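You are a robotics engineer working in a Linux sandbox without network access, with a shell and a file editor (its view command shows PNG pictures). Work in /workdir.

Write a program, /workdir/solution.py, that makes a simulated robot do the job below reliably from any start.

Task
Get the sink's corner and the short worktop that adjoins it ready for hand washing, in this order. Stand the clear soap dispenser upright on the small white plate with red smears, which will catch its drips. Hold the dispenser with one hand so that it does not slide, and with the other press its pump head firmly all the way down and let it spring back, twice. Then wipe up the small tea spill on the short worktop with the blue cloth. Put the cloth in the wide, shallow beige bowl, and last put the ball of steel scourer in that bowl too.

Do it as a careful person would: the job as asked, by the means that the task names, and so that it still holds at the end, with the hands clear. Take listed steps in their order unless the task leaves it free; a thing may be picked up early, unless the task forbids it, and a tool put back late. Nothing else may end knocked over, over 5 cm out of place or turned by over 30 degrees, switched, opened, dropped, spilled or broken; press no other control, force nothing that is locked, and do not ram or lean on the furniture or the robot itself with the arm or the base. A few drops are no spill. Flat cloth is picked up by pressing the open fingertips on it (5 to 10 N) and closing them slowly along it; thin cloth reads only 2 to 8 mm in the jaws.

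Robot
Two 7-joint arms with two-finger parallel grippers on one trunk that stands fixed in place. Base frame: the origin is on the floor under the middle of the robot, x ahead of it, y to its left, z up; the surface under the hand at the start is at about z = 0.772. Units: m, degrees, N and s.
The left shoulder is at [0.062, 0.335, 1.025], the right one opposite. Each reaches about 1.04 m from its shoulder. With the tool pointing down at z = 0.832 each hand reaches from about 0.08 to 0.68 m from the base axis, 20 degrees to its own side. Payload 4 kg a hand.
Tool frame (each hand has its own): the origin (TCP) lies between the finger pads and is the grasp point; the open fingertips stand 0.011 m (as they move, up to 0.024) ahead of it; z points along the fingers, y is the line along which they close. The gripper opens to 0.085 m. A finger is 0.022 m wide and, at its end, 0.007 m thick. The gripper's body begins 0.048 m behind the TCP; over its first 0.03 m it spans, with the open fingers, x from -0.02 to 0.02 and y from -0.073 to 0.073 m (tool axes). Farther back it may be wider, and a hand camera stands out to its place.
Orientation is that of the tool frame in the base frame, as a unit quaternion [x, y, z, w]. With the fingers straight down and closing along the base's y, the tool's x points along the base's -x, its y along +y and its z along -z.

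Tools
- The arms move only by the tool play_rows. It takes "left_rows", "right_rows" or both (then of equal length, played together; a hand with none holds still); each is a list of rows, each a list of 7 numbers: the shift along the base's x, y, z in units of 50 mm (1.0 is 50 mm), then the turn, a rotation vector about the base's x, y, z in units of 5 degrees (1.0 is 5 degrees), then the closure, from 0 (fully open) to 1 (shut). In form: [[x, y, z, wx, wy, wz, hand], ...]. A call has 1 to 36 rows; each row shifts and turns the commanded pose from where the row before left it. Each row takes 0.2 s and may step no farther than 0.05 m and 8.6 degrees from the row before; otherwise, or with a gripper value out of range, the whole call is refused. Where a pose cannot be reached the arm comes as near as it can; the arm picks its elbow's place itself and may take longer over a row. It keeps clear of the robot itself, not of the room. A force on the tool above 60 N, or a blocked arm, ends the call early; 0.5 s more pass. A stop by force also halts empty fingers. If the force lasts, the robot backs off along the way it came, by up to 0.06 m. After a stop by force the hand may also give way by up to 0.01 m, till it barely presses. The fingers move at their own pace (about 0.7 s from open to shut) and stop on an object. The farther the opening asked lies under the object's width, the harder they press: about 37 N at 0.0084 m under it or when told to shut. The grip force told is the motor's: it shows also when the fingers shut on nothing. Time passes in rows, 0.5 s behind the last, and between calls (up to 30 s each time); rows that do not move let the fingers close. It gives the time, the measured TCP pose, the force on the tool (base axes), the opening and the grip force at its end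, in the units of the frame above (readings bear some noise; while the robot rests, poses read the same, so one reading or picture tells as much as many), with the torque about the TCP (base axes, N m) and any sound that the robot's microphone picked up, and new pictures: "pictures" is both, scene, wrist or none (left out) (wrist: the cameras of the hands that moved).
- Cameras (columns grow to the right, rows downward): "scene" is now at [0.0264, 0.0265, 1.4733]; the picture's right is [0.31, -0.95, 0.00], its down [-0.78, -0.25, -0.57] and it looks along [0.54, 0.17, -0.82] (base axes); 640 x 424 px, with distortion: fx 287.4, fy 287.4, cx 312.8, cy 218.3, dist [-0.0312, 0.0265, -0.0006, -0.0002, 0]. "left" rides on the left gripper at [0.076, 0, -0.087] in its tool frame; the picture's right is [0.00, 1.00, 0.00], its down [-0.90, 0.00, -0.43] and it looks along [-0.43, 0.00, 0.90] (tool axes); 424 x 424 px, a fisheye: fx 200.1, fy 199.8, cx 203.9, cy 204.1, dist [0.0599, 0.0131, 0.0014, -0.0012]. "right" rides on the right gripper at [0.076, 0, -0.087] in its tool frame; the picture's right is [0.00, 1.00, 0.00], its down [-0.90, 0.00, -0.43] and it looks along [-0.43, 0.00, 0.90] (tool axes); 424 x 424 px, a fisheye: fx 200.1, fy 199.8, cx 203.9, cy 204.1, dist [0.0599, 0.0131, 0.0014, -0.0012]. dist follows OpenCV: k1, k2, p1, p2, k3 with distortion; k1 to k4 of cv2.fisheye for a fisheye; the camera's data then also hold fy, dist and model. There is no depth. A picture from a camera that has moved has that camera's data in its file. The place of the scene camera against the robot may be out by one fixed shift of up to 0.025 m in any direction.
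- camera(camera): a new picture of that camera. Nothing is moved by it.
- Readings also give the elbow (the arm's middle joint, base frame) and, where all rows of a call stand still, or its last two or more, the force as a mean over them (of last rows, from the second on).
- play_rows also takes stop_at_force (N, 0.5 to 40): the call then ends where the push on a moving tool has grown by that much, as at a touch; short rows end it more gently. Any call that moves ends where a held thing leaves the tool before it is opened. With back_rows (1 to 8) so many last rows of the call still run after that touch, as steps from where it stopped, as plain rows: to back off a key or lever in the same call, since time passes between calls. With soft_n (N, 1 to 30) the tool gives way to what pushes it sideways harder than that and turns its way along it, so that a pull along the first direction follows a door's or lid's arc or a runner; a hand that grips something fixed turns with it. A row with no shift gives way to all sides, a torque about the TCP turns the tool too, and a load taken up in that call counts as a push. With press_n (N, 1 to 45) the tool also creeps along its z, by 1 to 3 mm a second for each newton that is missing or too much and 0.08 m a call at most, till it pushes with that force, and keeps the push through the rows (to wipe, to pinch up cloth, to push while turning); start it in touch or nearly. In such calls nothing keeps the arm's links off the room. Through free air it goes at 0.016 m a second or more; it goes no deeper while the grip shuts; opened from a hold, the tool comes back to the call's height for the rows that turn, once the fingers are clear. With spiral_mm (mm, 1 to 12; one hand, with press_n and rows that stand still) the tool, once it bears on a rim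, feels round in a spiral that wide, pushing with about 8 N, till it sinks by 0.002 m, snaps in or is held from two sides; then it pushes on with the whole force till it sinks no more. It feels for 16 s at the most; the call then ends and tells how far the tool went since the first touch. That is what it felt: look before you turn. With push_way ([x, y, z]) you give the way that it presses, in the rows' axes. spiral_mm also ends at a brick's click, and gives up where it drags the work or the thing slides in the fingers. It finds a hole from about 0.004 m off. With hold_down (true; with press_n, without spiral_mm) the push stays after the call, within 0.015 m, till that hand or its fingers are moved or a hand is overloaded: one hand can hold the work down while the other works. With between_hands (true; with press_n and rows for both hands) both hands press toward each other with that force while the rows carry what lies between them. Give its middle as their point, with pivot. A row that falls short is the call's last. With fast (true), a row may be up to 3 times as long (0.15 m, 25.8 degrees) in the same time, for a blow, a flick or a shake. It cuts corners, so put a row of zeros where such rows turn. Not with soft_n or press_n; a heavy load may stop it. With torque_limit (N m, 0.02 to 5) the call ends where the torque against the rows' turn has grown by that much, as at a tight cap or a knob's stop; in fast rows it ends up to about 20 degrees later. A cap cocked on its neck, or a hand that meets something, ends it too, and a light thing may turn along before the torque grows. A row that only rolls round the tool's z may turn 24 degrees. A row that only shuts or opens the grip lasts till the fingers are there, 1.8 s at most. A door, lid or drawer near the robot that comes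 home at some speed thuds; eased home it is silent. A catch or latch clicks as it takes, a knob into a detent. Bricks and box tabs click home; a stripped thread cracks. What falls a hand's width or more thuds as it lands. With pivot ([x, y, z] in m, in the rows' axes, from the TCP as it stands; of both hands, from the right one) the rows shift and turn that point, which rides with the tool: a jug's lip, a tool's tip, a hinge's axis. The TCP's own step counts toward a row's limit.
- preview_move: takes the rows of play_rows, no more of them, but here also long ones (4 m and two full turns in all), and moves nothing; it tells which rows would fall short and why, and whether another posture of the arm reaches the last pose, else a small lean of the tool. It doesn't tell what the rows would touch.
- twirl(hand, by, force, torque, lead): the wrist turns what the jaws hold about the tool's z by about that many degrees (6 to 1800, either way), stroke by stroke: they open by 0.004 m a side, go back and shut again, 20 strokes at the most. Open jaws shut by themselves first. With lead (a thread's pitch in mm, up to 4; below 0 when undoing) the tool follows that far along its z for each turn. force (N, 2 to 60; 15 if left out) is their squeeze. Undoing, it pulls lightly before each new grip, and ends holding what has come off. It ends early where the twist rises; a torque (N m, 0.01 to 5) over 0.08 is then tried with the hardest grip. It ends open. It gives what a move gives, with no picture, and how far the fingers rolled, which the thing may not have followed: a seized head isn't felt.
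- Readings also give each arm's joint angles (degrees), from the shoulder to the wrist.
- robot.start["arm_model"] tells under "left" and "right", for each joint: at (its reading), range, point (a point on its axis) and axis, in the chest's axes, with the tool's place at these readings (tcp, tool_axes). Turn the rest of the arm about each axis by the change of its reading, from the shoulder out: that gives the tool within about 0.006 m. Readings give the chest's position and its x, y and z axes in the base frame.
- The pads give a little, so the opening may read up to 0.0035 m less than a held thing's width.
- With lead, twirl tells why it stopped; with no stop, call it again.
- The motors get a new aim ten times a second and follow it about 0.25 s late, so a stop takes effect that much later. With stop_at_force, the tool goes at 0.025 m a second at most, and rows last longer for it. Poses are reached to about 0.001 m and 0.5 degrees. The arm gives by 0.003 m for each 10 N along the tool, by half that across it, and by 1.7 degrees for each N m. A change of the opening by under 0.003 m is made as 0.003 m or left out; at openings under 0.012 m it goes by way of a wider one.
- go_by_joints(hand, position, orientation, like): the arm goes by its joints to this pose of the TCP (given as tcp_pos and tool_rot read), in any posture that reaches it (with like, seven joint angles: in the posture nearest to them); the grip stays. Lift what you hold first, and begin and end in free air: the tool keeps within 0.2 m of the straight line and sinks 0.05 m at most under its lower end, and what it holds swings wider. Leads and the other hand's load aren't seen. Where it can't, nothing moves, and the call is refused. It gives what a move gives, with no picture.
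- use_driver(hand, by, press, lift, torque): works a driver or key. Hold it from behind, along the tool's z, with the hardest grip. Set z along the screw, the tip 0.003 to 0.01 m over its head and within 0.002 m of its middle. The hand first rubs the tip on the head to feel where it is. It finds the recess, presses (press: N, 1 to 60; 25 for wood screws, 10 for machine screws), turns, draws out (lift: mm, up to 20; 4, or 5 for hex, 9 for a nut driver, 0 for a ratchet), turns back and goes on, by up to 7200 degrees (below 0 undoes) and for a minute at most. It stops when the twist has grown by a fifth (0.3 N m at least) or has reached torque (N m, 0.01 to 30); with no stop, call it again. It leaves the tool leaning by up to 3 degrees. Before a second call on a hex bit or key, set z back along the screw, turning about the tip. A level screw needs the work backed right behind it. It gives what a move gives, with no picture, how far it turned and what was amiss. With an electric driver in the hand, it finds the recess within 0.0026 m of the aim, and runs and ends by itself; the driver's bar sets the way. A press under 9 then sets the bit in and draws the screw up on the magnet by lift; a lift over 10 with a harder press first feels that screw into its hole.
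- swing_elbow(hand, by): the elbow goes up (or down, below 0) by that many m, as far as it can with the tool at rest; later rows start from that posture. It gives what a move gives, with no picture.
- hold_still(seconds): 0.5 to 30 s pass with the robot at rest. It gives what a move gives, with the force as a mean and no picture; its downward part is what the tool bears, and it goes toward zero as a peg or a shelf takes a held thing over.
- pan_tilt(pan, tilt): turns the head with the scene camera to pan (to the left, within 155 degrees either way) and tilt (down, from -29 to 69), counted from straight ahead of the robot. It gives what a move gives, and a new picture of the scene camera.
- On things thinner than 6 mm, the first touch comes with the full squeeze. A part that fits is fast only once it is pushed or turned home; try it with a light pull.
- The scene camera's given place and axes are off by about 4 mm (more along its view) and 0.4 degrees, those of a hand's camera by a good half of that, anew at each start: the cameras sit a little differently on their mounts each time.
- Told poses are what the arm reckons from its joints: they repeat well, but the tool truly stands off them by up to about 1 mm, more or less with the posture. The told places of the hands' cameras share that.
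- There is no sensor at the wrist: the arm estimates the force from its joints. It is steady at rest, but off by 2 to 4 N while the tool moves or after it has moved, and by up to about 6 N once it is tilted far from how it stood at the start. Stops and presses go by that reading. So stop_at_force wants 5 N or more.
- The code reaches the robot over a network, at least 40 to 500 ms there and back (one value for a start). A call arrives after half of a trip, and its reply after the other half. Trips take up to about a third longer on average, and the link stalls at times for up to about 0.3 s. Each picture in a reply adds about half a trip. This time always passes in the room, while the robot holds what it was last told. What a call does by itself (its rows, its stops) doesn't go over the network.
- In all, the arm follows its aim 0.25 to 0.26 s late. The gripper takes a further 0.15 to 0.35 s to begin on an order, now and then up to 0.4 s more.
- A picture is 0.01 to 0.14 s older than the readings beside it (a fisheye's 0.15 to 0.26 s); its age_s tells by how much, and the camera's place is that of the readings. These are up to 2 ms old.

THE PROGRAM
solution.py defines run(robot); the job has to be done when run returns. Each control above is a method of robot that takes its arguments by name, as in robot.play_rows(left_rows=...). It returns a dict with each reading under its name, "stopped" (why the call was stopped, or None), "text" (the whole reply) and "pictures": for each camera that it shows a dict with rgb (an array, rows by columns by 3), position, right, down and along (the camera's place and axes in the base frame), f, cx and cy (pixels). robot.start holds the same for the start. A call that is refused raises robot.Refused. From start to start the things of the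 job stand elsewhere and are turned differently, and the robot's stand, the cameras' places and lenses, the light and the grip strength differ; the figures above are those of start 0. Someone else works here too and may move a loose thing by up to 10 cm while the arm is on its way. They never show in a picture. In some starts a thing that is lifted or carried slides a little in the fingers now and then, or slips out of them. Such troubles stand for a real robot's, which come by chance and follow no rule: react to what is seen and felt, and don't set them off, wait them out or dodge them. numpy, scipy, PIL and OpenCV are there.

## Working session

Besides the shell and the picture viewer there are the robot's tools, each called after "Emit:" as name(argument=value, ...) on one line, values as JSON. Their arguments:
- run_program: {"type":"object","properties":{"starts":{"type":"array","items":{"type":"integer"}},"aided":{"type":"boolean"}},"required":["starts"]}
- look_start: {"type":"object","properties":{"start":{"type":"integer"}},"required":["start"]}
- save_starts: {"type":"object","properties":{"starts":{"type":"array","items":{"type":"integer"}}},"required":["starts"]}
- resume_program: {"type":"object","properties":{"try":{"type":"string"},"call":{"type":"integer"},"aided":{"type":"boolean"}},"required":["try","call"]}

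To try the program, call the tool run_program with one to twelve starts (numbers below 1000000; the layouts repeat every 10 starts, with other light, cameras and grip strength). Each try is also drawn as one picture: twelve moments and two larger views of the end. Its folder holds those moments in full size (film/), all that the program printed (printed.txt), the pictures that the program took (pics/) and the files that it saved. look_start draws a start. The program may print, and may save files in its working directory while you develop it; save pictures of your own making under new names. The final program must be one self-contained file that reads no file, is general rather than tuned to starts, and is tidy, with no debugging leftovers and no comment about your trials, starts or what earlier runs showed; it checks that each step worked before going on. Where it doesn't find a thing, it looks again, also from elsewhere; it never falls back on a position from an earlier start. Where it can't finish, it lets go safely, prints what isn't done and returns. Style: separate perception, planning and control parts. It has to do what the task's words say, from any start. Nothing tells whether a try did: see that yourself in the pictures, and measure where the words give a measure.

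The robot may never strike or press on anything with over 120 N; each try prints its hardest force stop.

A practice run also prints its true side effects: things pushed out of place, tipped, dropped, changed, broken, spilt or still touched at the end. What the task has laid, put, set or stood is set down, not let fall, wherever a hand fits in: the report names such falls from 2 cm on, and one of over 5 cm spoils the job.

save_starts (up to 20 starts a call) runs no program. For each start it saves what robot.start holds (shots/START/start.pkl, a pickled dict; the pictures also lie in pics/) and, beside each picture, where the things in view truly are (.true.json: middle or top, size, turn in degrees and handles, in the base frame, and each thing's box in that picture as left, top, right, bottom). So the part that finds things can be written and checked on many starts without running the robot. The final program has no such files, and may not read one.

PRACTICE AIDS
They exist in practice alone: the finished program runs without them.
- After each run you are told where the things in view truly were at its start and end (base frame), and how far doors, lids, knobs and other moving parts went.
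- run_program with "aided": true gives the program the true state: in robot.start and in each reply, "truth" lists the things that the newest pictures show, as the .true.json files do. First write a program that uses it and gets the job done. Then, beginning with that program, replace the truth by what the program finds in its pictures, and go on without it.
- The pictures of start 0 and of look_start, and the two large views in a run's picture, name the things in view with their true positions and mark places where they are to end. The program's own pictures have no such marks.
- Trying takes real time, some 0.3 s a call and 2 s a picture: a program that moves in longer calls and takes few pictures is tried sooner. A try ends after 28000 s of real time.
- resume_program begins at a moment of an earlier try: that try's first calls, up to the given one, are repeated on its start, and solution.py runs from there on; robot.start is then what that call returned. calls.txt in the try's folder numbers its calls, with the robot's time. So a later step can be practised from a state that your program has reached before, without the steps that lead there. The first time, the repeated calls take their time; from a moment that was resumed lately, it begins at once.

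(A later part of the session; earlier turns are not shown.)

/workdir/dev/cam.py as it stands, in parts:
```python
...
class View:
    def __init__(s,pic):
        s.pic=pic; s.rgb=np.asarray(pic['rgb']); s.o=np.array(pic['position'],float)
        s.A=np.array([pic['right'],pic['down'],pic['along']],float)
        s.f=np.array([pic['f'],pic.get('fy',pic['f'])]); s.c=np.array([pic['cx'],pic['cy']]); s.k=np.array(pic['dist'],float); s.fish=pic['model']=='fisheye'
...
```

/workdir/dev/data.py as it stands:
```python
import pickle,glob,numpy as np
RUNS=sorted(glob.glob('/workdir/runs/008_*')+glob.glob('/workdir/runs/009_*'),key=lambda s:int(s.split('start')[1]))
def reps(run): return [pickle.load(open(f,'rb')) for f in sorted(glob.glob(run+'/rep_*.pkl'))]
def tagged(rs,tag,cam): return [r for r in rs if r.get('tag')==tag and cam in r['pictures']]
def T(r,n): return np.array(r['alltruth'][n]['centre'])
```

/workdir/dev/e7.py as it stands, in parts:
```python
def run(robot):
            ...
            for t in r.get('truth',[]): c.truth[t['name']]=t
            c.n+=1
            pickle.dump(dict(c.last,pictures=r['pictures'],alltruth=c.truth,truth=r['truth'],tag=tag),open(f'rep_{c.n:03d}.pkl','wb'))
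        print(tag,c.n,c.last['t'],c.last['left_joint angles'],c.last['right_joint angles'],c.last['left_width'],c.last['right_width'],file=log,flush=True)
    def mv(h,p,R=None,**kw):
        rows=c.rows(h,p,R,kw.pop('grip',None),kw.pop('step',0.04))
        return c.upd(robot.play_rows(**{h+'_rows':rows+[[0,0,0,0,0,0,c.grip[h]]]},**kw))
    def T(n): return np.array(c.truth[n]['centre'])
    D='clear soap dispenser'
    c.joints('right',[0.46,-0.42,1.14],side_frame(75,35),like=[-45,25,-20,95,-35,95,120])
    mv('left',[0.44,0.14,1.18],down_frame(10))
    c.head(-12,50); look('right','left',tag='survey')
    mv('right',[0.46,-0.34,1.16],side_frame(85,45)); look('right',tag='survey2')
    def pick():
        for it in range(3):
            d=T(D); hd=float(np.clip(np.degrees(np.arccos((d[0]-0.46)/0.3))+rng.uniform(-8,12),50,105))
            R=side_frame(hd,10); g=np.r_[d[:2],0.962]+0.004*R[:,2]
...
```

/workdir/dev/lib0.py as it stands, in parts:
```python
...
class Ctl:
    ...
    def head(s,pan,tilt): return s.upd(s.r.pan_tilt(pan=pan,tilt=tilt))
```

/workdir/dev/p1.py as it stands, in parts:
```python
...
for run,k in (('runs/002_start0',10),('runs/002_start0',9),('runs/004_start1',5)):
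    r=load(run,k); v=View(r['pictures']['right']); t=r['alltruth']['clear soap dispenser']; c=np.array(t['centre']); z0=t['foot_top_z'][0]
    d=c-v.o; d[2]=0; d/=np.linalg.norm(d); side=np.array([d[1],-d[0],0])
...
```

View /workdir/view/s.png

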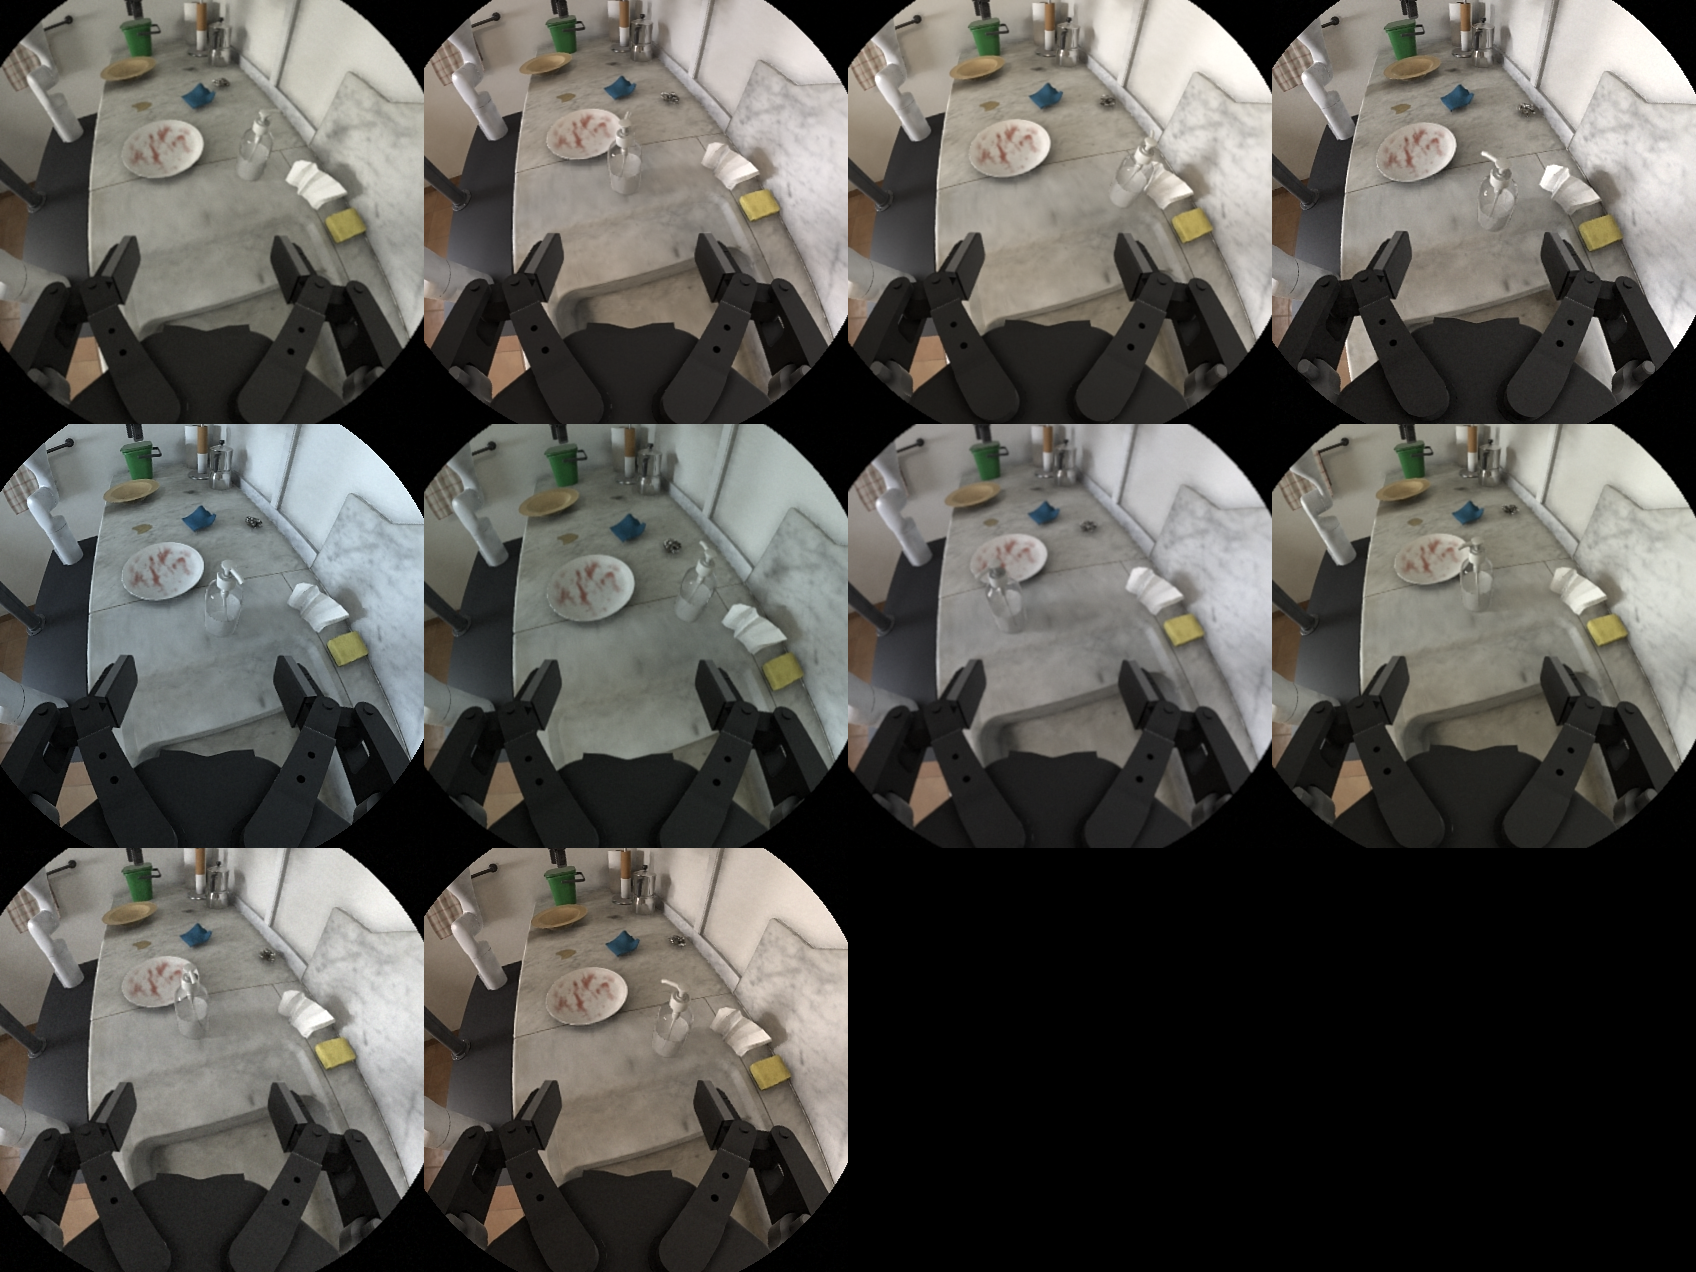

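```bash
cd /workdir && mkdir -p src && cat > src/p1_view.py <<'E'
import math
from functools import cached_property

import cv2
import numpy as np
from scipy.spatial.transform import Rotation

TOP = 0.900
UP = np.array([0.0, 0.0, 1.0])


def bearing(degrees):
    a = np.radians(degrees)
    return np.stack([np.cos(a), np.sin(a), np.zeros_like(a)], -1)


def wrap(degrees):
    return (degrees + 180.0) % 360.0 - 180.0


def grid(*axes):
    return np.stack(np.meshgrid(*axes, indexing="ij"), -1).reshape(-1, len(axes))


def span(half, step):
    n = round(half / step)
    return np.arange(-n, n + 1) * step


class View:
    """One picture with the model of its camera."""

    ZOOM = 2

    def __init__(self, picture, width=None):
        self.rgb = np.asarray(picture["rgb"])
        self.origin = np.array(picture["position"], float)
        self.axes = np.array([picture["right"], picture["down"], picture["along"]], float)
        self.focal = np.array([picture["f"], picture.get("fy", picture["f"])])
        self.centre = np.array([picture["cx"], picture["cy"]])
        self.dist = np.array(picture["dist"], float)
        self.fisheye = picture["model"] == "fisheye"
        self.width = width
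        self._edges = {}

    def project(self, points):
        return self._to_pixels((np.asarray(points, float) - self.origin) @ self.axes.T)

    def _to_pixels(self, q):
        k = self.dist
        if self.fisheye:
            r = np.hypot(q[..., 0], q[..., 1]) + 1e-12
            t = np.minimum(np.arctan2(r, q[..., 2]), 1.6)
            s = t * t
            xy = q[..., :2] * (t * (1 + s * (k[0] + s * (k[1] + s * (k[2] + s * k[3])))) / r)[..., None]
        else:
            xy = np.clip(q[..., :2] / np.maximum(q[..., 2:], 1e-3), -2, 2)
            x, y = xy[..., 0], xy[..., 1]
            s = x * x + y * y
            xy = xy * (1 + s * (k[0] + s * (k[1] + s * k[4])))[..., None] + np.stack(
                [2 * k[2] * x * y + k[3] * (s + 2 * x * x), k[2] * (s + 2 * y * y) + 2 * k[3] * x * y], -1)
        return xy * self.focal + self.centre

    @cached_property
    def usable(self):
        """Pixels that show the room, not the lens rim or the camera's own gripper."""
        mask = np.zeros(self.rgb.shape[:2], np.uint8)
        mask[3:-3, 3:-3] = 1
        if self.fisheye:
            rows, cols = np.indices(mask.shape)
            mask[np.hypot(cols - self.centre[0], rows - self.centre[1]) > 1.17 * self.focal[0]] = 0
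            w = self.width / 2
            boxes = [((-0.02, 0.021), (-0.075, 0.075), (-0.08, -0.046))]
            for side in (-1, 1):
                boxes.append(((-0.012, 0.012), (side * (w - 0.001), side * (w + 0.012)), (-0.02, 0.026 - 0.26 * w)))
                boxes.append(((-0.02, 0.02), (side * (w - 0.004), side * (w + 0.034)), (-0.035, -0.012 - 0.26 * w)))
                boxes.append(((-0.02, 0.02), (side * 0.008, side * 0.08), (-0.07, -0.035)))
            mount = np.array([[0, 1, 0], [-0.9, 0, -0.43], [-0.43, 0, 0.9]])
            for box in boxes:
                corners = self._to_pixels((grid(*(np.linspace(*b, 3) for b in box)) - (0.076, 0, -0.087)) @ mount.T)
                cv2.fillConvexPoly(mask, cv2.convexHull(corners.astype(np.int32)), 0)
        return mask

    def edges(self, blur):
        """Edge strength as a doubled angle, so that dark-to-light and light-to-dark count alike."""
        if blur not in self._edges:
            grey = np.log(self.rgb.astype(np.float32).mean(2) + 12)
            grey = cv2.resize(grey, None, fx=self.ZOOM, fy=self.ZOOM, interpolation=cv2.INTER_CUBIC)
            grey = cv2.GaussianBlur(grey, (0, 0), 0.6 * self.ZOOM)
            gx, gy = cv2.Scharr(grey, -1, 1, 0), cv2.Scharr(grey, -1, 0, 1)
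            usable = cv2.resize(self.usable, None, fx=self.ZOOM, fy=self.ZOOM, interpolation=cv2.INTER_NEAREST)
            power = gx * gx + gy * gy
            weight = usable / (power + EPS * np.median(power[usable > 0]))
            field = np.dstack([(gx * gx - gy * gy) * weight, 2 * gx * gy * weight]).astype(np.float32)
            self._edges[blur] = cv2.GaussianBlur(field, (0, 0), blur * self.ZOOM)
        return self._edges[blur]

    def edge_support(self, points, tangents, blur):
        """For points of a 3-D outline: from 1 (an edge runs along it) to -1 (an edge runs across it)."""
        uv = self.project(points)
        d = self.project(points + 0.001 * tangents) - uv
        field = self.edges(blur)
        at = np.rint((uv + 0.5) * self.ZOOM - 0.5).astype(int)
        e = field[np.clip(at[..., 1], 0, field.shape[0] - 1), np.clip(at[..., 0], 0, field.shape[1] - 1)]
        dx, dy = d[..., 0], d[..., 1]
        return (e[..., 0] * (dy * dy - dx * dx) - e[..., 1] * 2 * dx * dy) / (dx * dx + dy * dy + 1e-12)
EPS=12
E
cat > dev/t1.py <<'E'
import sys; sys.path.insert(0,'dev')
from data import *
exec(open('src/p1_view.py').read())
from PIL import Image
def V(r,cam): return View(r['pictures'][cam], r.get(cam+'_width'))
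if __name__=='__main__':
    rs=reps(RUNS[0]); ims=[]
    for tag,cam in [('survey','right'),('lift','right'),('cloth1','left'),('spill','left'),('sclift','left'),('high','right')]:
        v=V(tagged(rs,tag,cam)[0],cam); im=v.rgb.copy(); im[v.usable==0,0]=im[v.usable==0,0]//2+100; ims.append(im)
    Image.fromarray(np.vstack([np.hstack(ims[:3]),np.hstack(ims[3:])])).save('view/s.png')
E
python dev/t1.py
```

```text
(no output)
```

View /workdir/view/s.png

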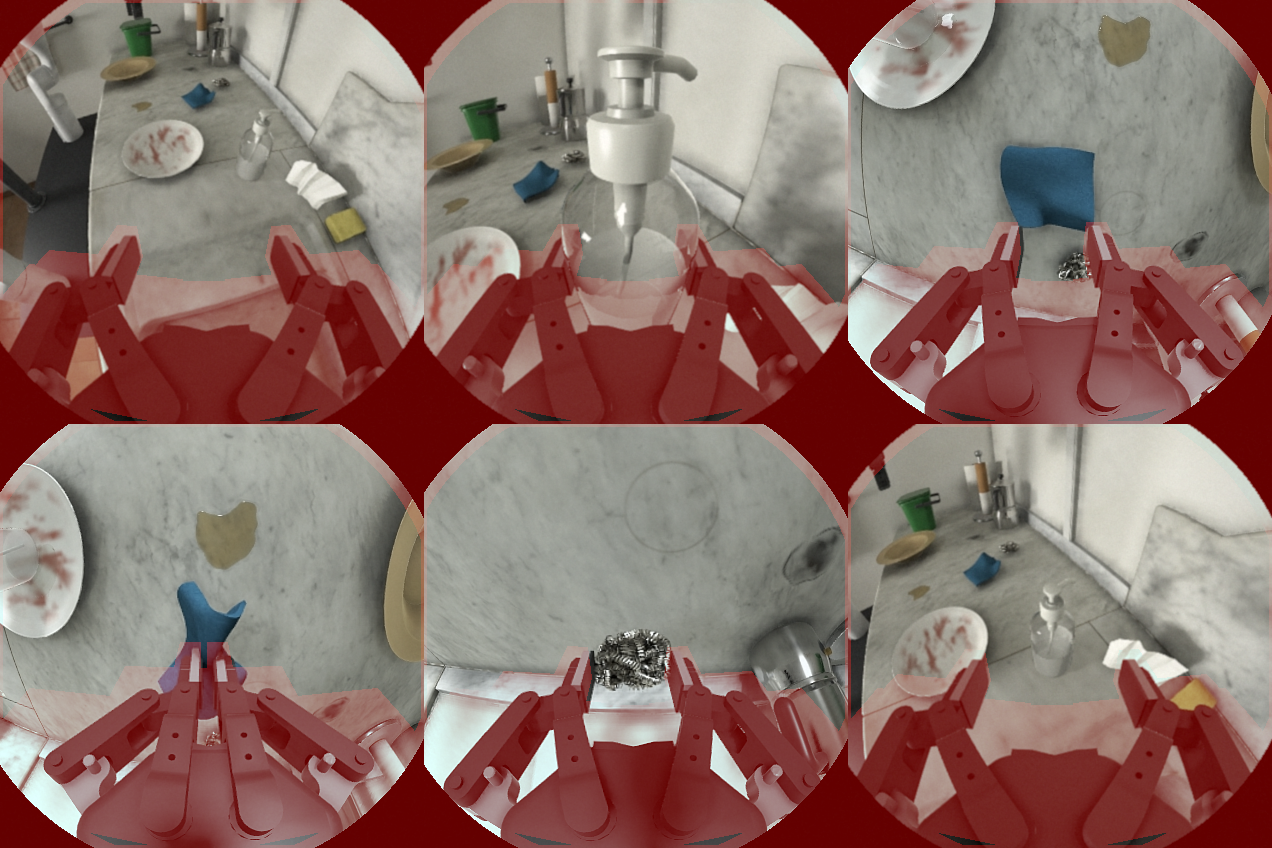

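```bash
cd /workdir && python - <<'E'
s=open('src/p1_view.py').read()
a=s.index("            w = self.width / 2"); b=s.index("        return mask")
s=s[:a]+'''            mask[rows > self.centre[1] + 0.32 * self.focal[1]] = 0
            half = self.width / 2
            tip = 0.026 - 0.26 * half
            mount = np.array([[0, 1, 0], [-0.9, 0, -0.43], [-0.43, 0, 0.9]])
            for side in (-1, 1):
                for x, y, z in [(0.012, (half - 0.002, half + 0.012), (-0.03, tip)),
                                (0.02, (half - 0.002, half + 0.034), (-0.05, tip - 0.038))]:
                    corners = grid((-x, x), side * np.array(y), z) - (0.076, 0, -0.087)
                    cv2.fillConvexPoly(mask, cv2.convexHull(self._to_pixels(corners @ mount.T).astype(np.int32)), 0)
'''+s[b:]
open('src/p1_view.py','w').write(s)
E
cat > src/p2_disp.py <<'E'
# Radius and height above the foot, along the outside of the dispenser.
BODY = [(0.032, 0.004), (0.032, 0.092), (0.0305, 0.100), (0.026, 0.108), (0.019, 0.115)]
COLLAR = [(0.0155, 0.123), (0.0155, 0.140)]
TUBE = [(0.007, 0.095), (0.007, 0.118)]
STEM = [(0.0042, 0.146), (0.0042, 0.153)]
NECK = [(0.007, 0.1545), (0.007, 0.159)]


def sample_profile(profile, count):
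    """Evenly spaced (r, z, dr, dz) along a profile."""
    p = np.array(profile)
    along = np.r_[0, np.cumsum(np.linalg.norm(np.diff(p, axis=0), axis=1))]
    s = (np.arange(count) + 0.5) / count * along[-1]
    at = lambda s: np.stack([np.interp(s, along, p[:, 0]), np.interp(s, along, p[:, 1])], -1)
    d = at(s + 0.002) - at(s - 0.002)
    return np.hstack([at(s), d / np.linalg.norm(d, axis=1, keepdims=True)])


def outline(feet, eye, sides, arcs):
    """Points and tangents of the outline of an upright round thing, for each of its possible feet."""
    to_eye = eye - feet
    distance = np.hypot(to_eye[:, :1], to_eye[:, 1:2])
    facing = np.degrees(np.arctan2(to_eye[:, 1:2], to_eye[:, :1]))
    r, z, dr, dz = sides.T
    grazing = np.degrees(np.arccos(np.clip((r + dr / dz * (to_eye[:, 2:] - z)) / distance, -1, 1)))
    points, tangents = [], []
    for sign in (-1, 1):
        out = bearing(facing + sign * grazing)
        points.append(out * r[:, None] + UP * z[:, None])
        tangents.append(out * dr[:, None] + UP * dz[:, None])
    r, z, angle = arcs.T
    points.append(bearing(facing + angle) * r[:, None] + UP * z[:, None])
    tangents.append(bearing(facing + angle + 90))
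    return feet[:, None] + np.concatenate(points, 1), np.concatenate(tangents, 1)


def arc(radius, height, angles):
    return [(radius, height, a) for a in angles]

SIDES=np.vstack([sample_profile(BODY,12),sample_profile(COLLAR,4),sample_profile(TUBE,3),sample_profile(STEM,1),sample_profile(NECK,1)])
ARCS=np.array(arc(0.0155,0.122,range(-60,61,30))+arc(0.0155,0.141,(-50,0,50))+arc(0.031,0.001,range(-60,61,30))+arc(0.03,0.06,(-50,0,50,130,180,230))+arc(0.011,0.162,(-40,0,40,140,180,220)))
E
cat > dev/t2.py <<'E'
import sys,time; sys.path.insert(0,'dev')
from t1 import *
exec(open('src/p2_disp.py').read())
D='clear soap dispenser'
def foot(r): t=r['alltruth'][D]; return np.array([*t['centre'][:2],t['foot_top_z'][0]])
if __name__=='__main__':
    ims=[]
    for run in RUNS[:3]:
        rs=reps(run)
        for tag in ['survey','high','pre1','lift']:
            r=tagged(rs,tag,'right')[0]; v=V(r,'right'); P,Tn=outline(foot(r)[None],v.origin,SIDES,ARCS)
            uv=v.project(P[0]); s=v.edge_support(P,Tn,0.5)[0]
            c=(uv.min(0)+uv.max(0))/2; h=(uv.max(0)-uv.min(0)).max()/2*1.15; k=400/(2*h)
            im=cv2.warpAffine(v.rgb,np.array([[k,0,200-k*c[0]],[0,k,200-k*c[1]]]),(400,400),flags=cv2.INTER_CUBIC)
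            for p,q in zip(uv,s): cv2.circle(im,tuple(np.rint((p-c)*k+200).astype(int).tolist()),2,(0,255,0) if q>0.3 else (255,0,0),-1)
            ims.append(im)
    Image.fromarray(np.vstack([np.hstack(ims[i:i+4]) for i in (0,4,8)])).save('view/s.png')
E
python dev/t2.py
```

```text
(no output)
```

View /workdir/view/s.png

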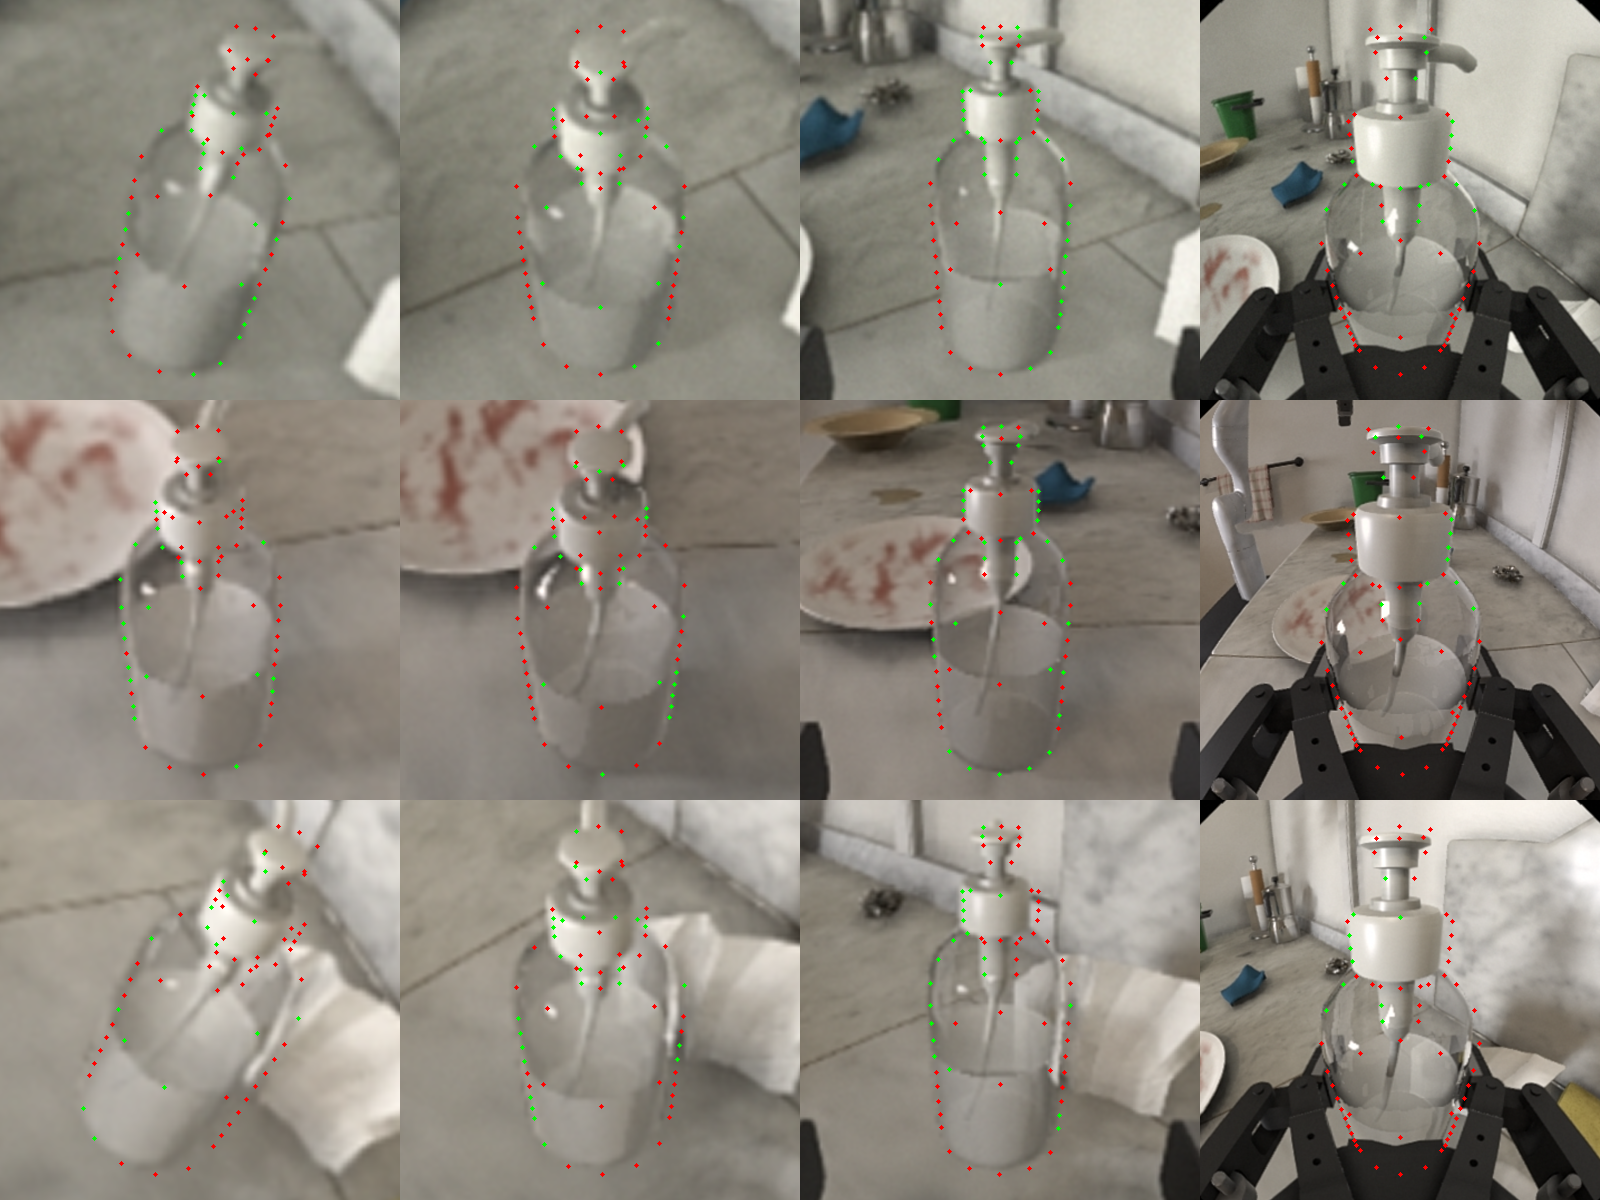

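```bash
cd /workdir && cat > dev/t3.py <<'E'
import sys,time; sys.path.insert(0,'dev')
from t2 import *
# average the edge field in the frame of the dispenser after aligning each picture
items=[]
for run in RUNS:
    rs=reps(run)
    for tag in ['pre1','pre2','back','at','placed']:
        for r in tagged(rs,tag,'right'): items.append((tag,V(r,'right'),foot(r)))
G=grid(span(0.005,0.0005),span(0.005,0.0005),span(0.003,0.0005))
acc={}
for tag,v,f in items:
    P,Tn=outline(f+G,v.origin,SIDES,ARCS); s=v.edge_support(P,Tn,0.8).mean(1); b=f+G[s.argmax()]
    e=v.origin-b; u=np.cross(UP,e); u/=np.linalg.norm(u)
    X,Z=np.meshgrid(np.arange(-0.045,0.045,0.0002),np.arange(0.175,-0.015,-0.0002))
    uv=v.project(b+X[...,None]*u+Z[...,None]*UP).astype(np.float32)
    fld=v.edges(0.3); m=cv2.remap(np.linalg.norm(fld,axis=2),uv[...,0]*2+.5,uv[...,1]*2+.5,cv2.INTER_LINEAR)
    acc.setdefault(tag,[]).append((m,G[s.argmax()],s.max()))
ims=[]
for tag,l in acc.items():
    print(tag,np.mean([a[1] for a in l],0).round(4),np.std([a[1] for a in l],0).round(4),np.min([a[2] for a in l]).round(2),np.mean([a[2] for a in l]).round(2))
    im=cv2.cvtColor((np.mean([a[0] for a in l],0)*300).clip(0,255).astype(np.uint8),cv2.COLOR_GRAY2RGB)
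    for z in np.arange(0,0.171,0.01): cv2.line(im,(220,int((0.175-z)/0.0002)),(230,int((0.175-z)/0.0002)),(255,0,0))
    for x in np.arange(-0.04,0.041,0.01): cv2.line(im,(int((x+0.045)/0.0002),400),(int((x+0.045)/0.0002),410),(255,0,0))
    ims.append(im)
Image.fromarray(np.hstack(ims[:4])).save('view/s.png')
E
time python dev/t3.py
```

```text
pre1 [ 0.0007  0.0046 -0.001 ] [0.0017 0.0006 0.0015] 0.26 0.36
pre2 [ 0.0009  0.0042 -0.0002] [0.0017 0.001  0.0014] 0.31 0.39
back [-0.0008  0.0043  0.0004] [0.0009 0.0007 0.0012] 0.32 0.39
at [ 0.0008  0.0035 -0.0004] [0.0014 0.0012 0.0014] 0.19 0.27
placed [-0.0006  0.0038 -0.0004] [0.0011 0.001  0.0014] 0.18 0.25
real	0m13.655s
user	0m11.918s
sys	0m1.539s
```

View /workdir/view/s.png

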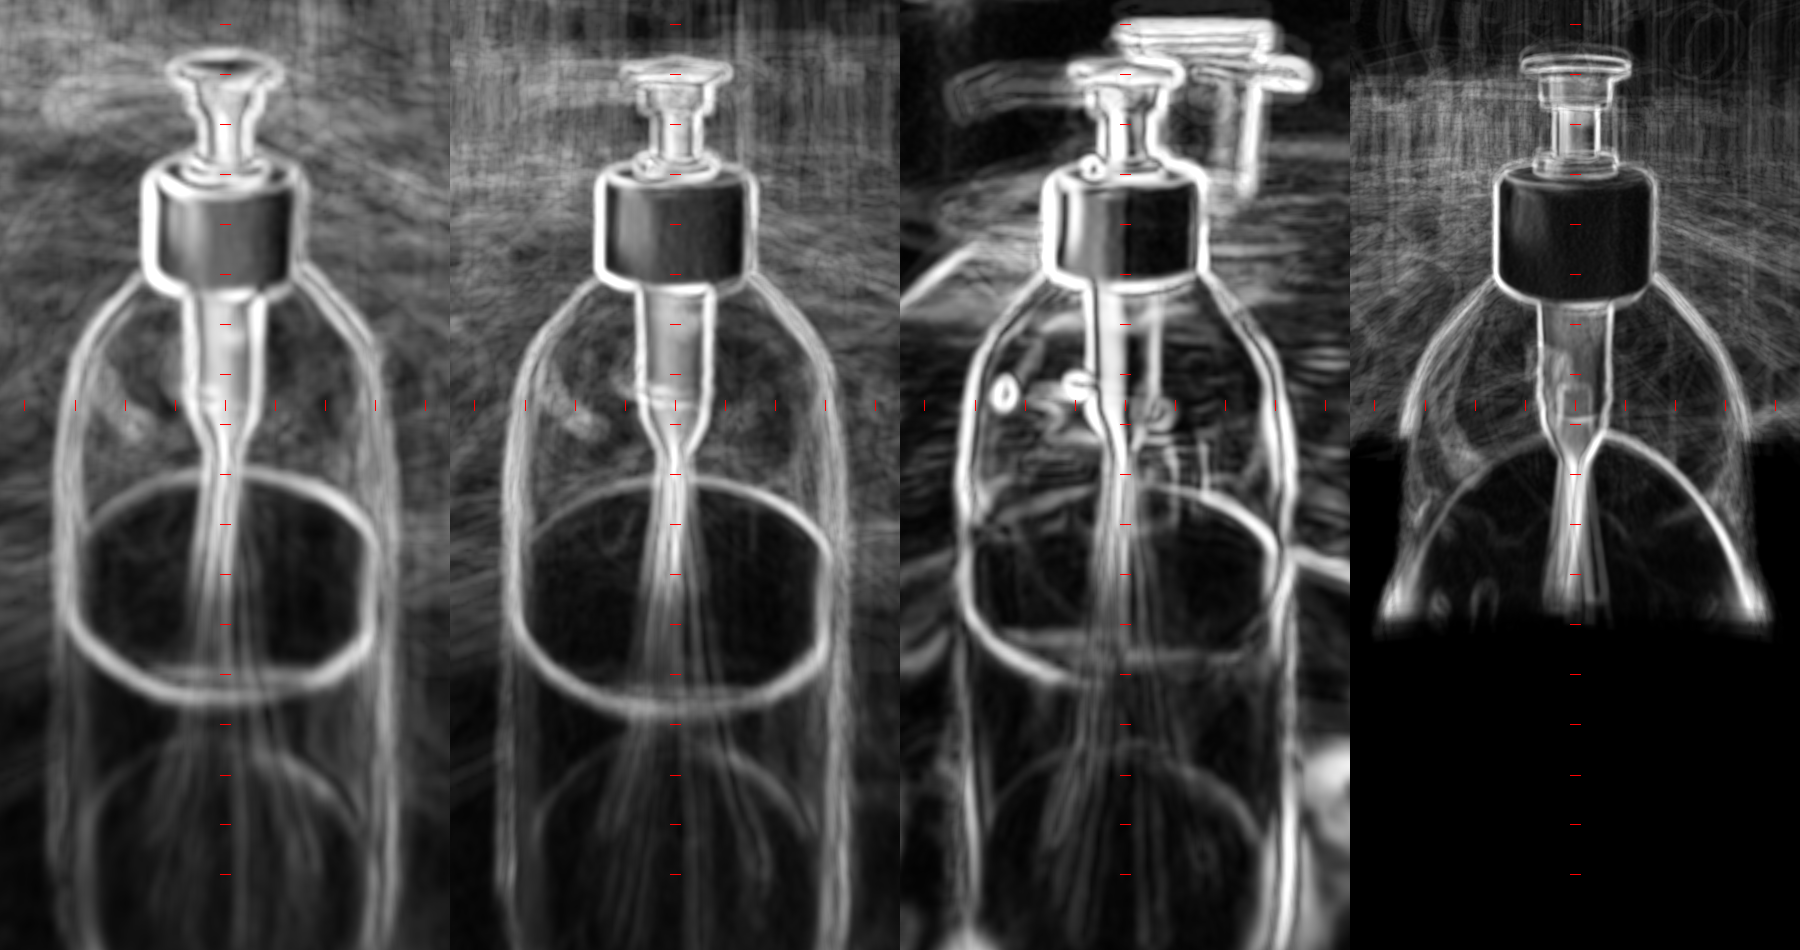

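```bash
cd /workdir && cat > dev/t4.py <<'E'
import sys,time; sys.path.insert(0,'dev')
from t2 import *
items=[]
for run in RUNS:
    rs=reps(run)
    for tag in ['high','pre1','pre2','back','at','placed']:
        for r in tagged(rs,tag,'right'): items.append([tag,V(r,'right'),foot(r),np.zeros(3)])
p=dict(rb=0.031,rb2=0.031,zb=0.085,r1=0.0295,r2=0.0255,r3=0.018,rc=0.0148,zc0=0.1225,zc1=0.140,rt=0.007,rs=0.0042,rn=0.0068,rf=0.03,zf=0.001,rl=0.03,zl=0.06,rh=0.0105,zh=0.161,rc0=0.0148,rc1=0.0148)
def model(p):
    S=np.vstack([sample_profile([(p['rb'],0.004),(p['rb2'],p['zb']),(p['r1'],0.1),(p['r2'],0.108),(p['r3'],0.116)],12),sample_profile([(p['rc'],0.124),(p['rc'],0.139)],4),sample_profile([(p['rt'],0.095),(p['rt'],0.115)],3),sample_profile([(p['rs'],0.146),(p['rs'],0.152)],1),sample_profile([(p['rn'],0.1545),(p['rn'],0.158)],1)])
    A=np.array(arc(p['rc0'],p['zc0'],range(-60,61,30))+arc(p['rc1'],p['zc1'],(-50,0,50))+arc(p['rf'],p['zf'],range(-60,61,30))+arc(p['rl'],p['zl'],(-50,0,50,130,180,230))+arc(p['rh'],p['zh'],(-40,0,40,140,180,220)))
    return S,A
def frame(v,f):
    e=(f-v.origin)*[1,1,0]; e/=np.linalg.norm(e); return np.array([e,np.cross(UP,e),UP])
def total(p):
    S,A=model(p); return np.mean([v.edge_support(*outline((f+d@frame(v,f))[None],v.origin,S,A),0.6)[0] for t,v,f,d in items],0)
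G=grid(span(0.004,0.001),span(0.004,0.0005),span(0.003,0.0005))
for it in range(4):
    S,A=model(p)
    for i in items:
        t,v,f,d=i; s=v.edge_support(*outline(f+G@frame(v,f),v.origin,S,A),0.6).mean(1); i[3]=G[s.argmax()]
    m=np.mean([i[3] for i in items],0); print('mean off',m.round(4),np.std([i[3] for i in items],0).round(4))
    for i in items: i[3]=i[3]-m
    best=total(p).mean()
    for step in (0.001,0.0004):
        for k in p:
            for sg in (1,-1):
                while True:
                    q=dict(p); q[k]+=sg*step*(3 if k in('zb','zl') else 1); s=total(q).mean()
                    if s>best: best,p=s,q
                    else: break
    print(best,{k:round(x,4) for k,x in p.items()})
print(total(p).round(2))
E
time python dev/t4.py
```

```text
mean off [0.0021 0.0004 0.0001] [0.0018 0.001  0.0016]
0.3388332791766892 {'rb': 0.0308, 'rb2': 0.03, 'zb': 0.085, 'r1': 0.0301, 'r2': 0.0269, 'r3': 0.019, 'rc': 0.0148, 'zc0': 0.1235, 'zc1': 0.142, 'rt': 0.006, 'rs': 0.0042, 'rn': 0.0064, 'rf': 0.028, 'zf': 0.0, 'rl': 0.031, 'zl': 0.0636, 'rh': 0.0091, 'zh': 0.161, 'rc0': 0.0148, 'rc1': 0.0134}
mean off [ 0.0007  0.0003 -0.0004] [0.0019 0.001  0.0016]
0.3574456693290305 {'rb': 0.0312, 'rb2': 0.03, 'zb': 0.088, 'r1': 0.0301, 'r2': 0.0269, 'r3': 0.019, 'rc': 0.0148, 'zc0': 0.1235, 'zc1': 0.1416, 'rt': 0.006, 'rs': 0.0042, 'rn': 0.0064, 'rf': 0.028, 'zf': 0.0004, 'rl': 0.0314, 'zl': 0.0636, 'rh': 0.0085, 'zh': 0.1606, 'rc0': 0.0148, 'rc1': 0.013}
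mean off [ 0.0008  0.0003 -0.0004] [0.002  0.001  0.0016]
0.3530091958302387 {'rb': 0.0316, 'rb2': 0.03, 'zb': 0.088, 'r1': 0.0301, 'r2': 0.0269, 'r3': 0.019, 'rc': 0.0148, 'zc0': 0.1235, 'zc1': 0.1416, 'rt': 0.006, 'rs': 0.0042, 'rn': 0.0064, 'rf': 0.028, 'zf': 0.0, 'rl': 0.0314, 'zl': 0.0636, 'rh': 0.0065, 'zh': 0.1602, 'rc0': 0.0148, 'rc1': 0.0136}
mean off [ 0.0008  0.0003 -0.0005] [0.002  0.001  0.0016]
0.3531548273368001 {'rb': 0.0316, 'rb2': 0.03, 'zb': 0.0982, 'r1': 0.0305, 'r2': 0.0269, 'r3': 0.019, 'rc': 0.0144, 'zc0': 0.1235, 'zc1': 0.1412, 'rt': 0.006, 'rs': 0.0042, 'rn': 0.0064, 'rf': 0.0276, 'zf': -0.0008, 'rl': 0.0314, 'zl': 0.0636, 'rh': 0.0061, 'zh': 0.1598, 'rc0': 0.0148, 'rc1': 0.0132}
[ 0.15  0.15  0.14  0.12  0.12  0.28  0.34  0.49  0.39  0.37  0.55  0.31
  0.71  0.72  0.73  0.69  0.35  0.55  0.31  0.57  0.26  0.29  0.29  0.23
  0.23  0.25  0.19  0.23  0.41  0.34  0.28  0.42  0.39  0.46  0.44  0.48
  0.54  0.55  0.54  0.54  0.53  0.4   0.79  0.5   0.32  0.31  0.03  0.66
  0.35  0.28  0.18  0.22  0.15  0.16  0.14  0.31  0.16  0.23  0.58 -0.52
  0.21  0.4   0.41  0.54  0.31  0.31  0.28]
real	0m18.914s
user	0m17.866s
sys	0m0.760s
```

```bash
cd /workdir && python - <<'E'
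s=open('src/p2_disp.py').read()
a=s.index("def sample_profile"); b=s.index("SIDES=np.vstack")
s=s[a:b]+'''
# The dispenser's outline: radius and height above its foot of body, collar, inner tube, stem and neck ...
BOTTLE_SIDES = np.vstack([
    sample_profile([(0.031, 0.02), (0.0305, 0.094), (0.0298, 0.100), (0.0267, 0.108), (0.019, 0.116)], 11),
    sample_profile([(0.0148, 0.124), (0.0148, 0.140)], 5),
    sample_profile([(0.006, 0.097), (0.006, 0.115)], 3),
    sample_profile([(0.0042, 0.146), (0.0042, 0.152)], 1),
    sample_profile([(0.0065, 0.1545), (0.0065, 0.158)], 1)])
# ... and the visible arcs of its collar, foot, soap level and pump head.
BOTTLE_ARCS = np.array(
    arc(0.0148, 0.1235, range(-60, 61, 20)) + arc(0.0136, 0.1414, (-50, -20, 20, 50))
    + arc(0.028, 0.0, (-50, 0, 50)) + arc(0.031, 0.0636, (-60, -30, 0, 30, 60, 120, 150, 210, 240))
    + arc(0.0105, 0.161, (-30, 30, 150, 210)))
SIDES,ARCS=BOTTLE_SIDES,BOTTLE_ARCS

def bottle_score(views, feet, blur):
    scores = []
    for part in np.array_split(feet, 1 + len(feet) // 2000):
        scores.append(np.mean([v.edge_support(*outline(part, v.origin, BOTTLE_SIDES, BOTTLE_ARCS), blur).mean(1)
                               for v in views], 0))
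    return np.concatenate(scores)


def peaks(places, scores, count, apart):
    """The best-scoring places that lie at least so far apart."""
    found, scores = [], scores.copy()
    while len(found) < count and np.isfinite(scores).any():
        found.append(places[scores.argmax()])
        scores[np.linalg.norm(places - found[-1], axis=1) < apart] = -np.inf
    return found
'''
open('src/p2_disp.py','w').write(s)
E
cat > dev/t5.py <<'E'
import sys,time; sys.path.insert(0,'dev')
from t2 import *
def search(v,G):
    s=bottle_score([v],G,1.0); out=[]
    for p in peaks(G,s,8,0.03):
        g=p+grid(span(0.005,0.001),span(0.005,0.001),span(0.002,0.002)); t=bottle_score([v],g,0.6); out.append((t.max(),g[t.argmax()]))
    return sorted(out,key=lambda a:-a[0])
G=grid(np.arange(0.28,0.84,0.004),np.arange(-0.42,0.1,0.004),[TOP])
for run in RUNS:
    rs=reps(run); line=run[-2:]
    for tag,cam,k in [('survey','right',0),('survey','right',1),('survey2','right',0),('high','right',0),('pre1','right',0),('survey','scene',0)]:
        r=tagged(rs,tag,cam)[k]; v=V(r,cam); f=foot(r); t0=time.time(); o=search(v,G)
        good=[a for a in o if np.linalg.norm(a[1]-f)<0.03]; bad=[a for a in o if np.linalg.norm(a[1]-f)>=0.03]
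        line+=' | %.2f/%.2f %4.1f'%(good[0][0] if good else 0,bad[0][0],1000*np.linalg.norm((good[0][1]-f)[:2]) if good else -1)
    print(line,round(time.time()-t0,1))
E
time python dev/t5.py
```

```text
10 | 0.33/0.16  1.4 | 0.27/0.16  2.2 | 0.31/0.19  1.0 | 0.35/0.14  1.0 | 0.50/0.21  0.0 | 0.33/0.18  8.2 0.3
11 | 0.27/0.15  4.1 | 0.32/0.16  4.1 | 0.30/0.18  2.0 | 0.33/0.20  1.0 | 0.51/0.19  0.0 | 0.37/0.20 23.9 0.3
12 | 0.40/0.15  4.5 | 0.38/0.14  2.2 | 0.31/0.21  3.6 | 0.45/0.17  4.0 | 0.49/0.17  5.1 | 0.35/0.18  6.0 0.3
13 | 0.31/0.16  1.0 | 0.40/0.17  2.0 | 0.28/0.21  2.0 | 0.34/0.14  2.2 | 0.44/0.21  4.1 | 0.17/0.37 12.0 0.3
14 | 0.34/0.17  3.6 | 0.33/0.14  2.8 | 0.27/0.20  2.2 | 0.24/0.15  2.2 | 0.44/0.19  4.1 | 0.29/0.18 12.2 0.3
15 | 0.31/0.16  2.2 | 0.31/0.15  3.2 | 0.29/0.19  2.2 | 0.34/0.17  1.0 | 0.49/0.21  2.8 | 0.10/0.29 19.7 0.3
16 | 0.26/0.14  3.6 | 0.25/0.14  4.1 | 0.23/0.18  2.2 | 0.29/0.17  1.4 | 0.45/0.19  3.0 | 0.25/0.17  4.1 0.3
17 | 0.28/0.15  2.2 | 0.37/0.16  5.1 | 0.33/0.15  1.4 | 0.31/0.15  1.4 | 0.46/0.21  1.4 | 0.36/0.16 10.4 0.3
18 | 0.28/0.14  2.2 | 0.27/0.14  5.4 | 0.22/0.13  2.0 | 0.31/0.18  3.6 | 0.38/0.16  2.2 | 0.38/0.19  5.4 0.3
19 | 0.32/0.15  4.1 | 0.27/0.15  3.0 | 0.25/0.17  2.0 | 0.34/0.17  4.1 | 0.47/0.19  1.4 | 0.28/0.19  3.2 0.3
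real	0m18.365s
user	0m17.738s
sys	0m0.434s
```

```bash
cd /workdir && cat > dev/t6.py <<'E'
import sys,time; sys.path.insert(0,'dev')
from t2 import *
n=len(BOTTLE_SIDES)
grp=np.r_[[0]*11,[1]*10,[2]*11,[3]*10,[4]*11,[5]*3,[5]*5,[6]*4,[4]*4]
W=(grp[:,None]==np.arange(7))/np.bincount(grp)
def parts(v,feet,blur):
    return np.concatenate([v.edge_support(*outline(p,v.origin,BOTTLE_SIDES,BOTTLE_ARCS),blur)@W for p in np.array_split(feet,1+len(feet)//2000)])
F={'mean':lambda g:g.mean(1),'sqrt':lambda g:np.sqrt(g.clip(0)).mean(1)**2,'sym':lambda g:(2*np.minimum(g[:,0],g[:,2])+2*np.minimum(g[:,1],g[:,3])+g[:,4:].sum(1))/7,'log':lambda g:np.exp(np.log(g.clip(0)+0.05).mean(1))-0.05}
G=grid(np.arange(0.28,0.84,0.004),np.arange(-0.42,0.1,0.004),[TOP])
res={k:[] for k in F}
for run in RUNS:
    rs=reps(run)
    for tag,cam,k in [('survey','right',0),('survey','right',1),('survey2','right',0),('high','right',0),('high','right',1),('pre1','right',0),('after','right',0)]:
        r=tagged(rs,tag,cam)[k]; v=V(r,cam); f=foot(r); g=parts(v,G+[0,0,f[2]-TOP],1.0)
        for name,fn in F.items():
            o=[]
            for p in peaks(G+[0,0,f[2]-TOP],fn(g),6,0.03):
                gg=p+grid(span(0.005,0.001),span(0.005,0.001),span(0.002,0.002)); t=fn(parts(v,gg,0.6)); o.append((t.max(),gg[t.argmax()]))
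            good=max([a[0] for a in o if np.linalg.norm(a[1]-f)<0.01] or [0]); bad=max(a[0] for a in o if np.linalg.norm(a[1]-f)>=0.03)
            res[name].append((good,bad))
for k,a in res.items():
    a=np.array(a); print(k,'good',np.sort(a[:,0])[:6].round(2),'bad',np.sort(a[:,1])[-6:].round(2),'ratio',np.sort(a[:,0]/a[:,1])[:6].round(2))
E
time python dev/t6.py
```

```text
mean good [0.2  0.22 0.24 0.25 0.25 0.25] bad [0.24 0.24 0.25 0.25 0.26 0.26] ratio [1.09 1.24 1.29 1.36 1.37 1.39]
sqrt good [0.19 0.21 0.22 0.23 0.23 0.24] bad [0.2  0.2  0.21 0.21 0.22 0.22] ratio [1.42 1.42 1.44 1.57 1.72 1.75]
sym good [0.   0.18 0.19 0.19 0.21 0.22] bad [0.18 0.18 0.18 0.2  0.22 0.23] ratio [0.   1.55 1.59 1.63 1.68 1.7 ]
log good [0.18 0.2  0.21 0.21 0.22 0.22] bad [0.18 0.18 0.19 0.19 0.19 0.19] ratio [1.47 1.48 1.54 1.68 1.78 1.84]
real	0m26.826s
user	0m26.011s
sys	0m0.449s
```

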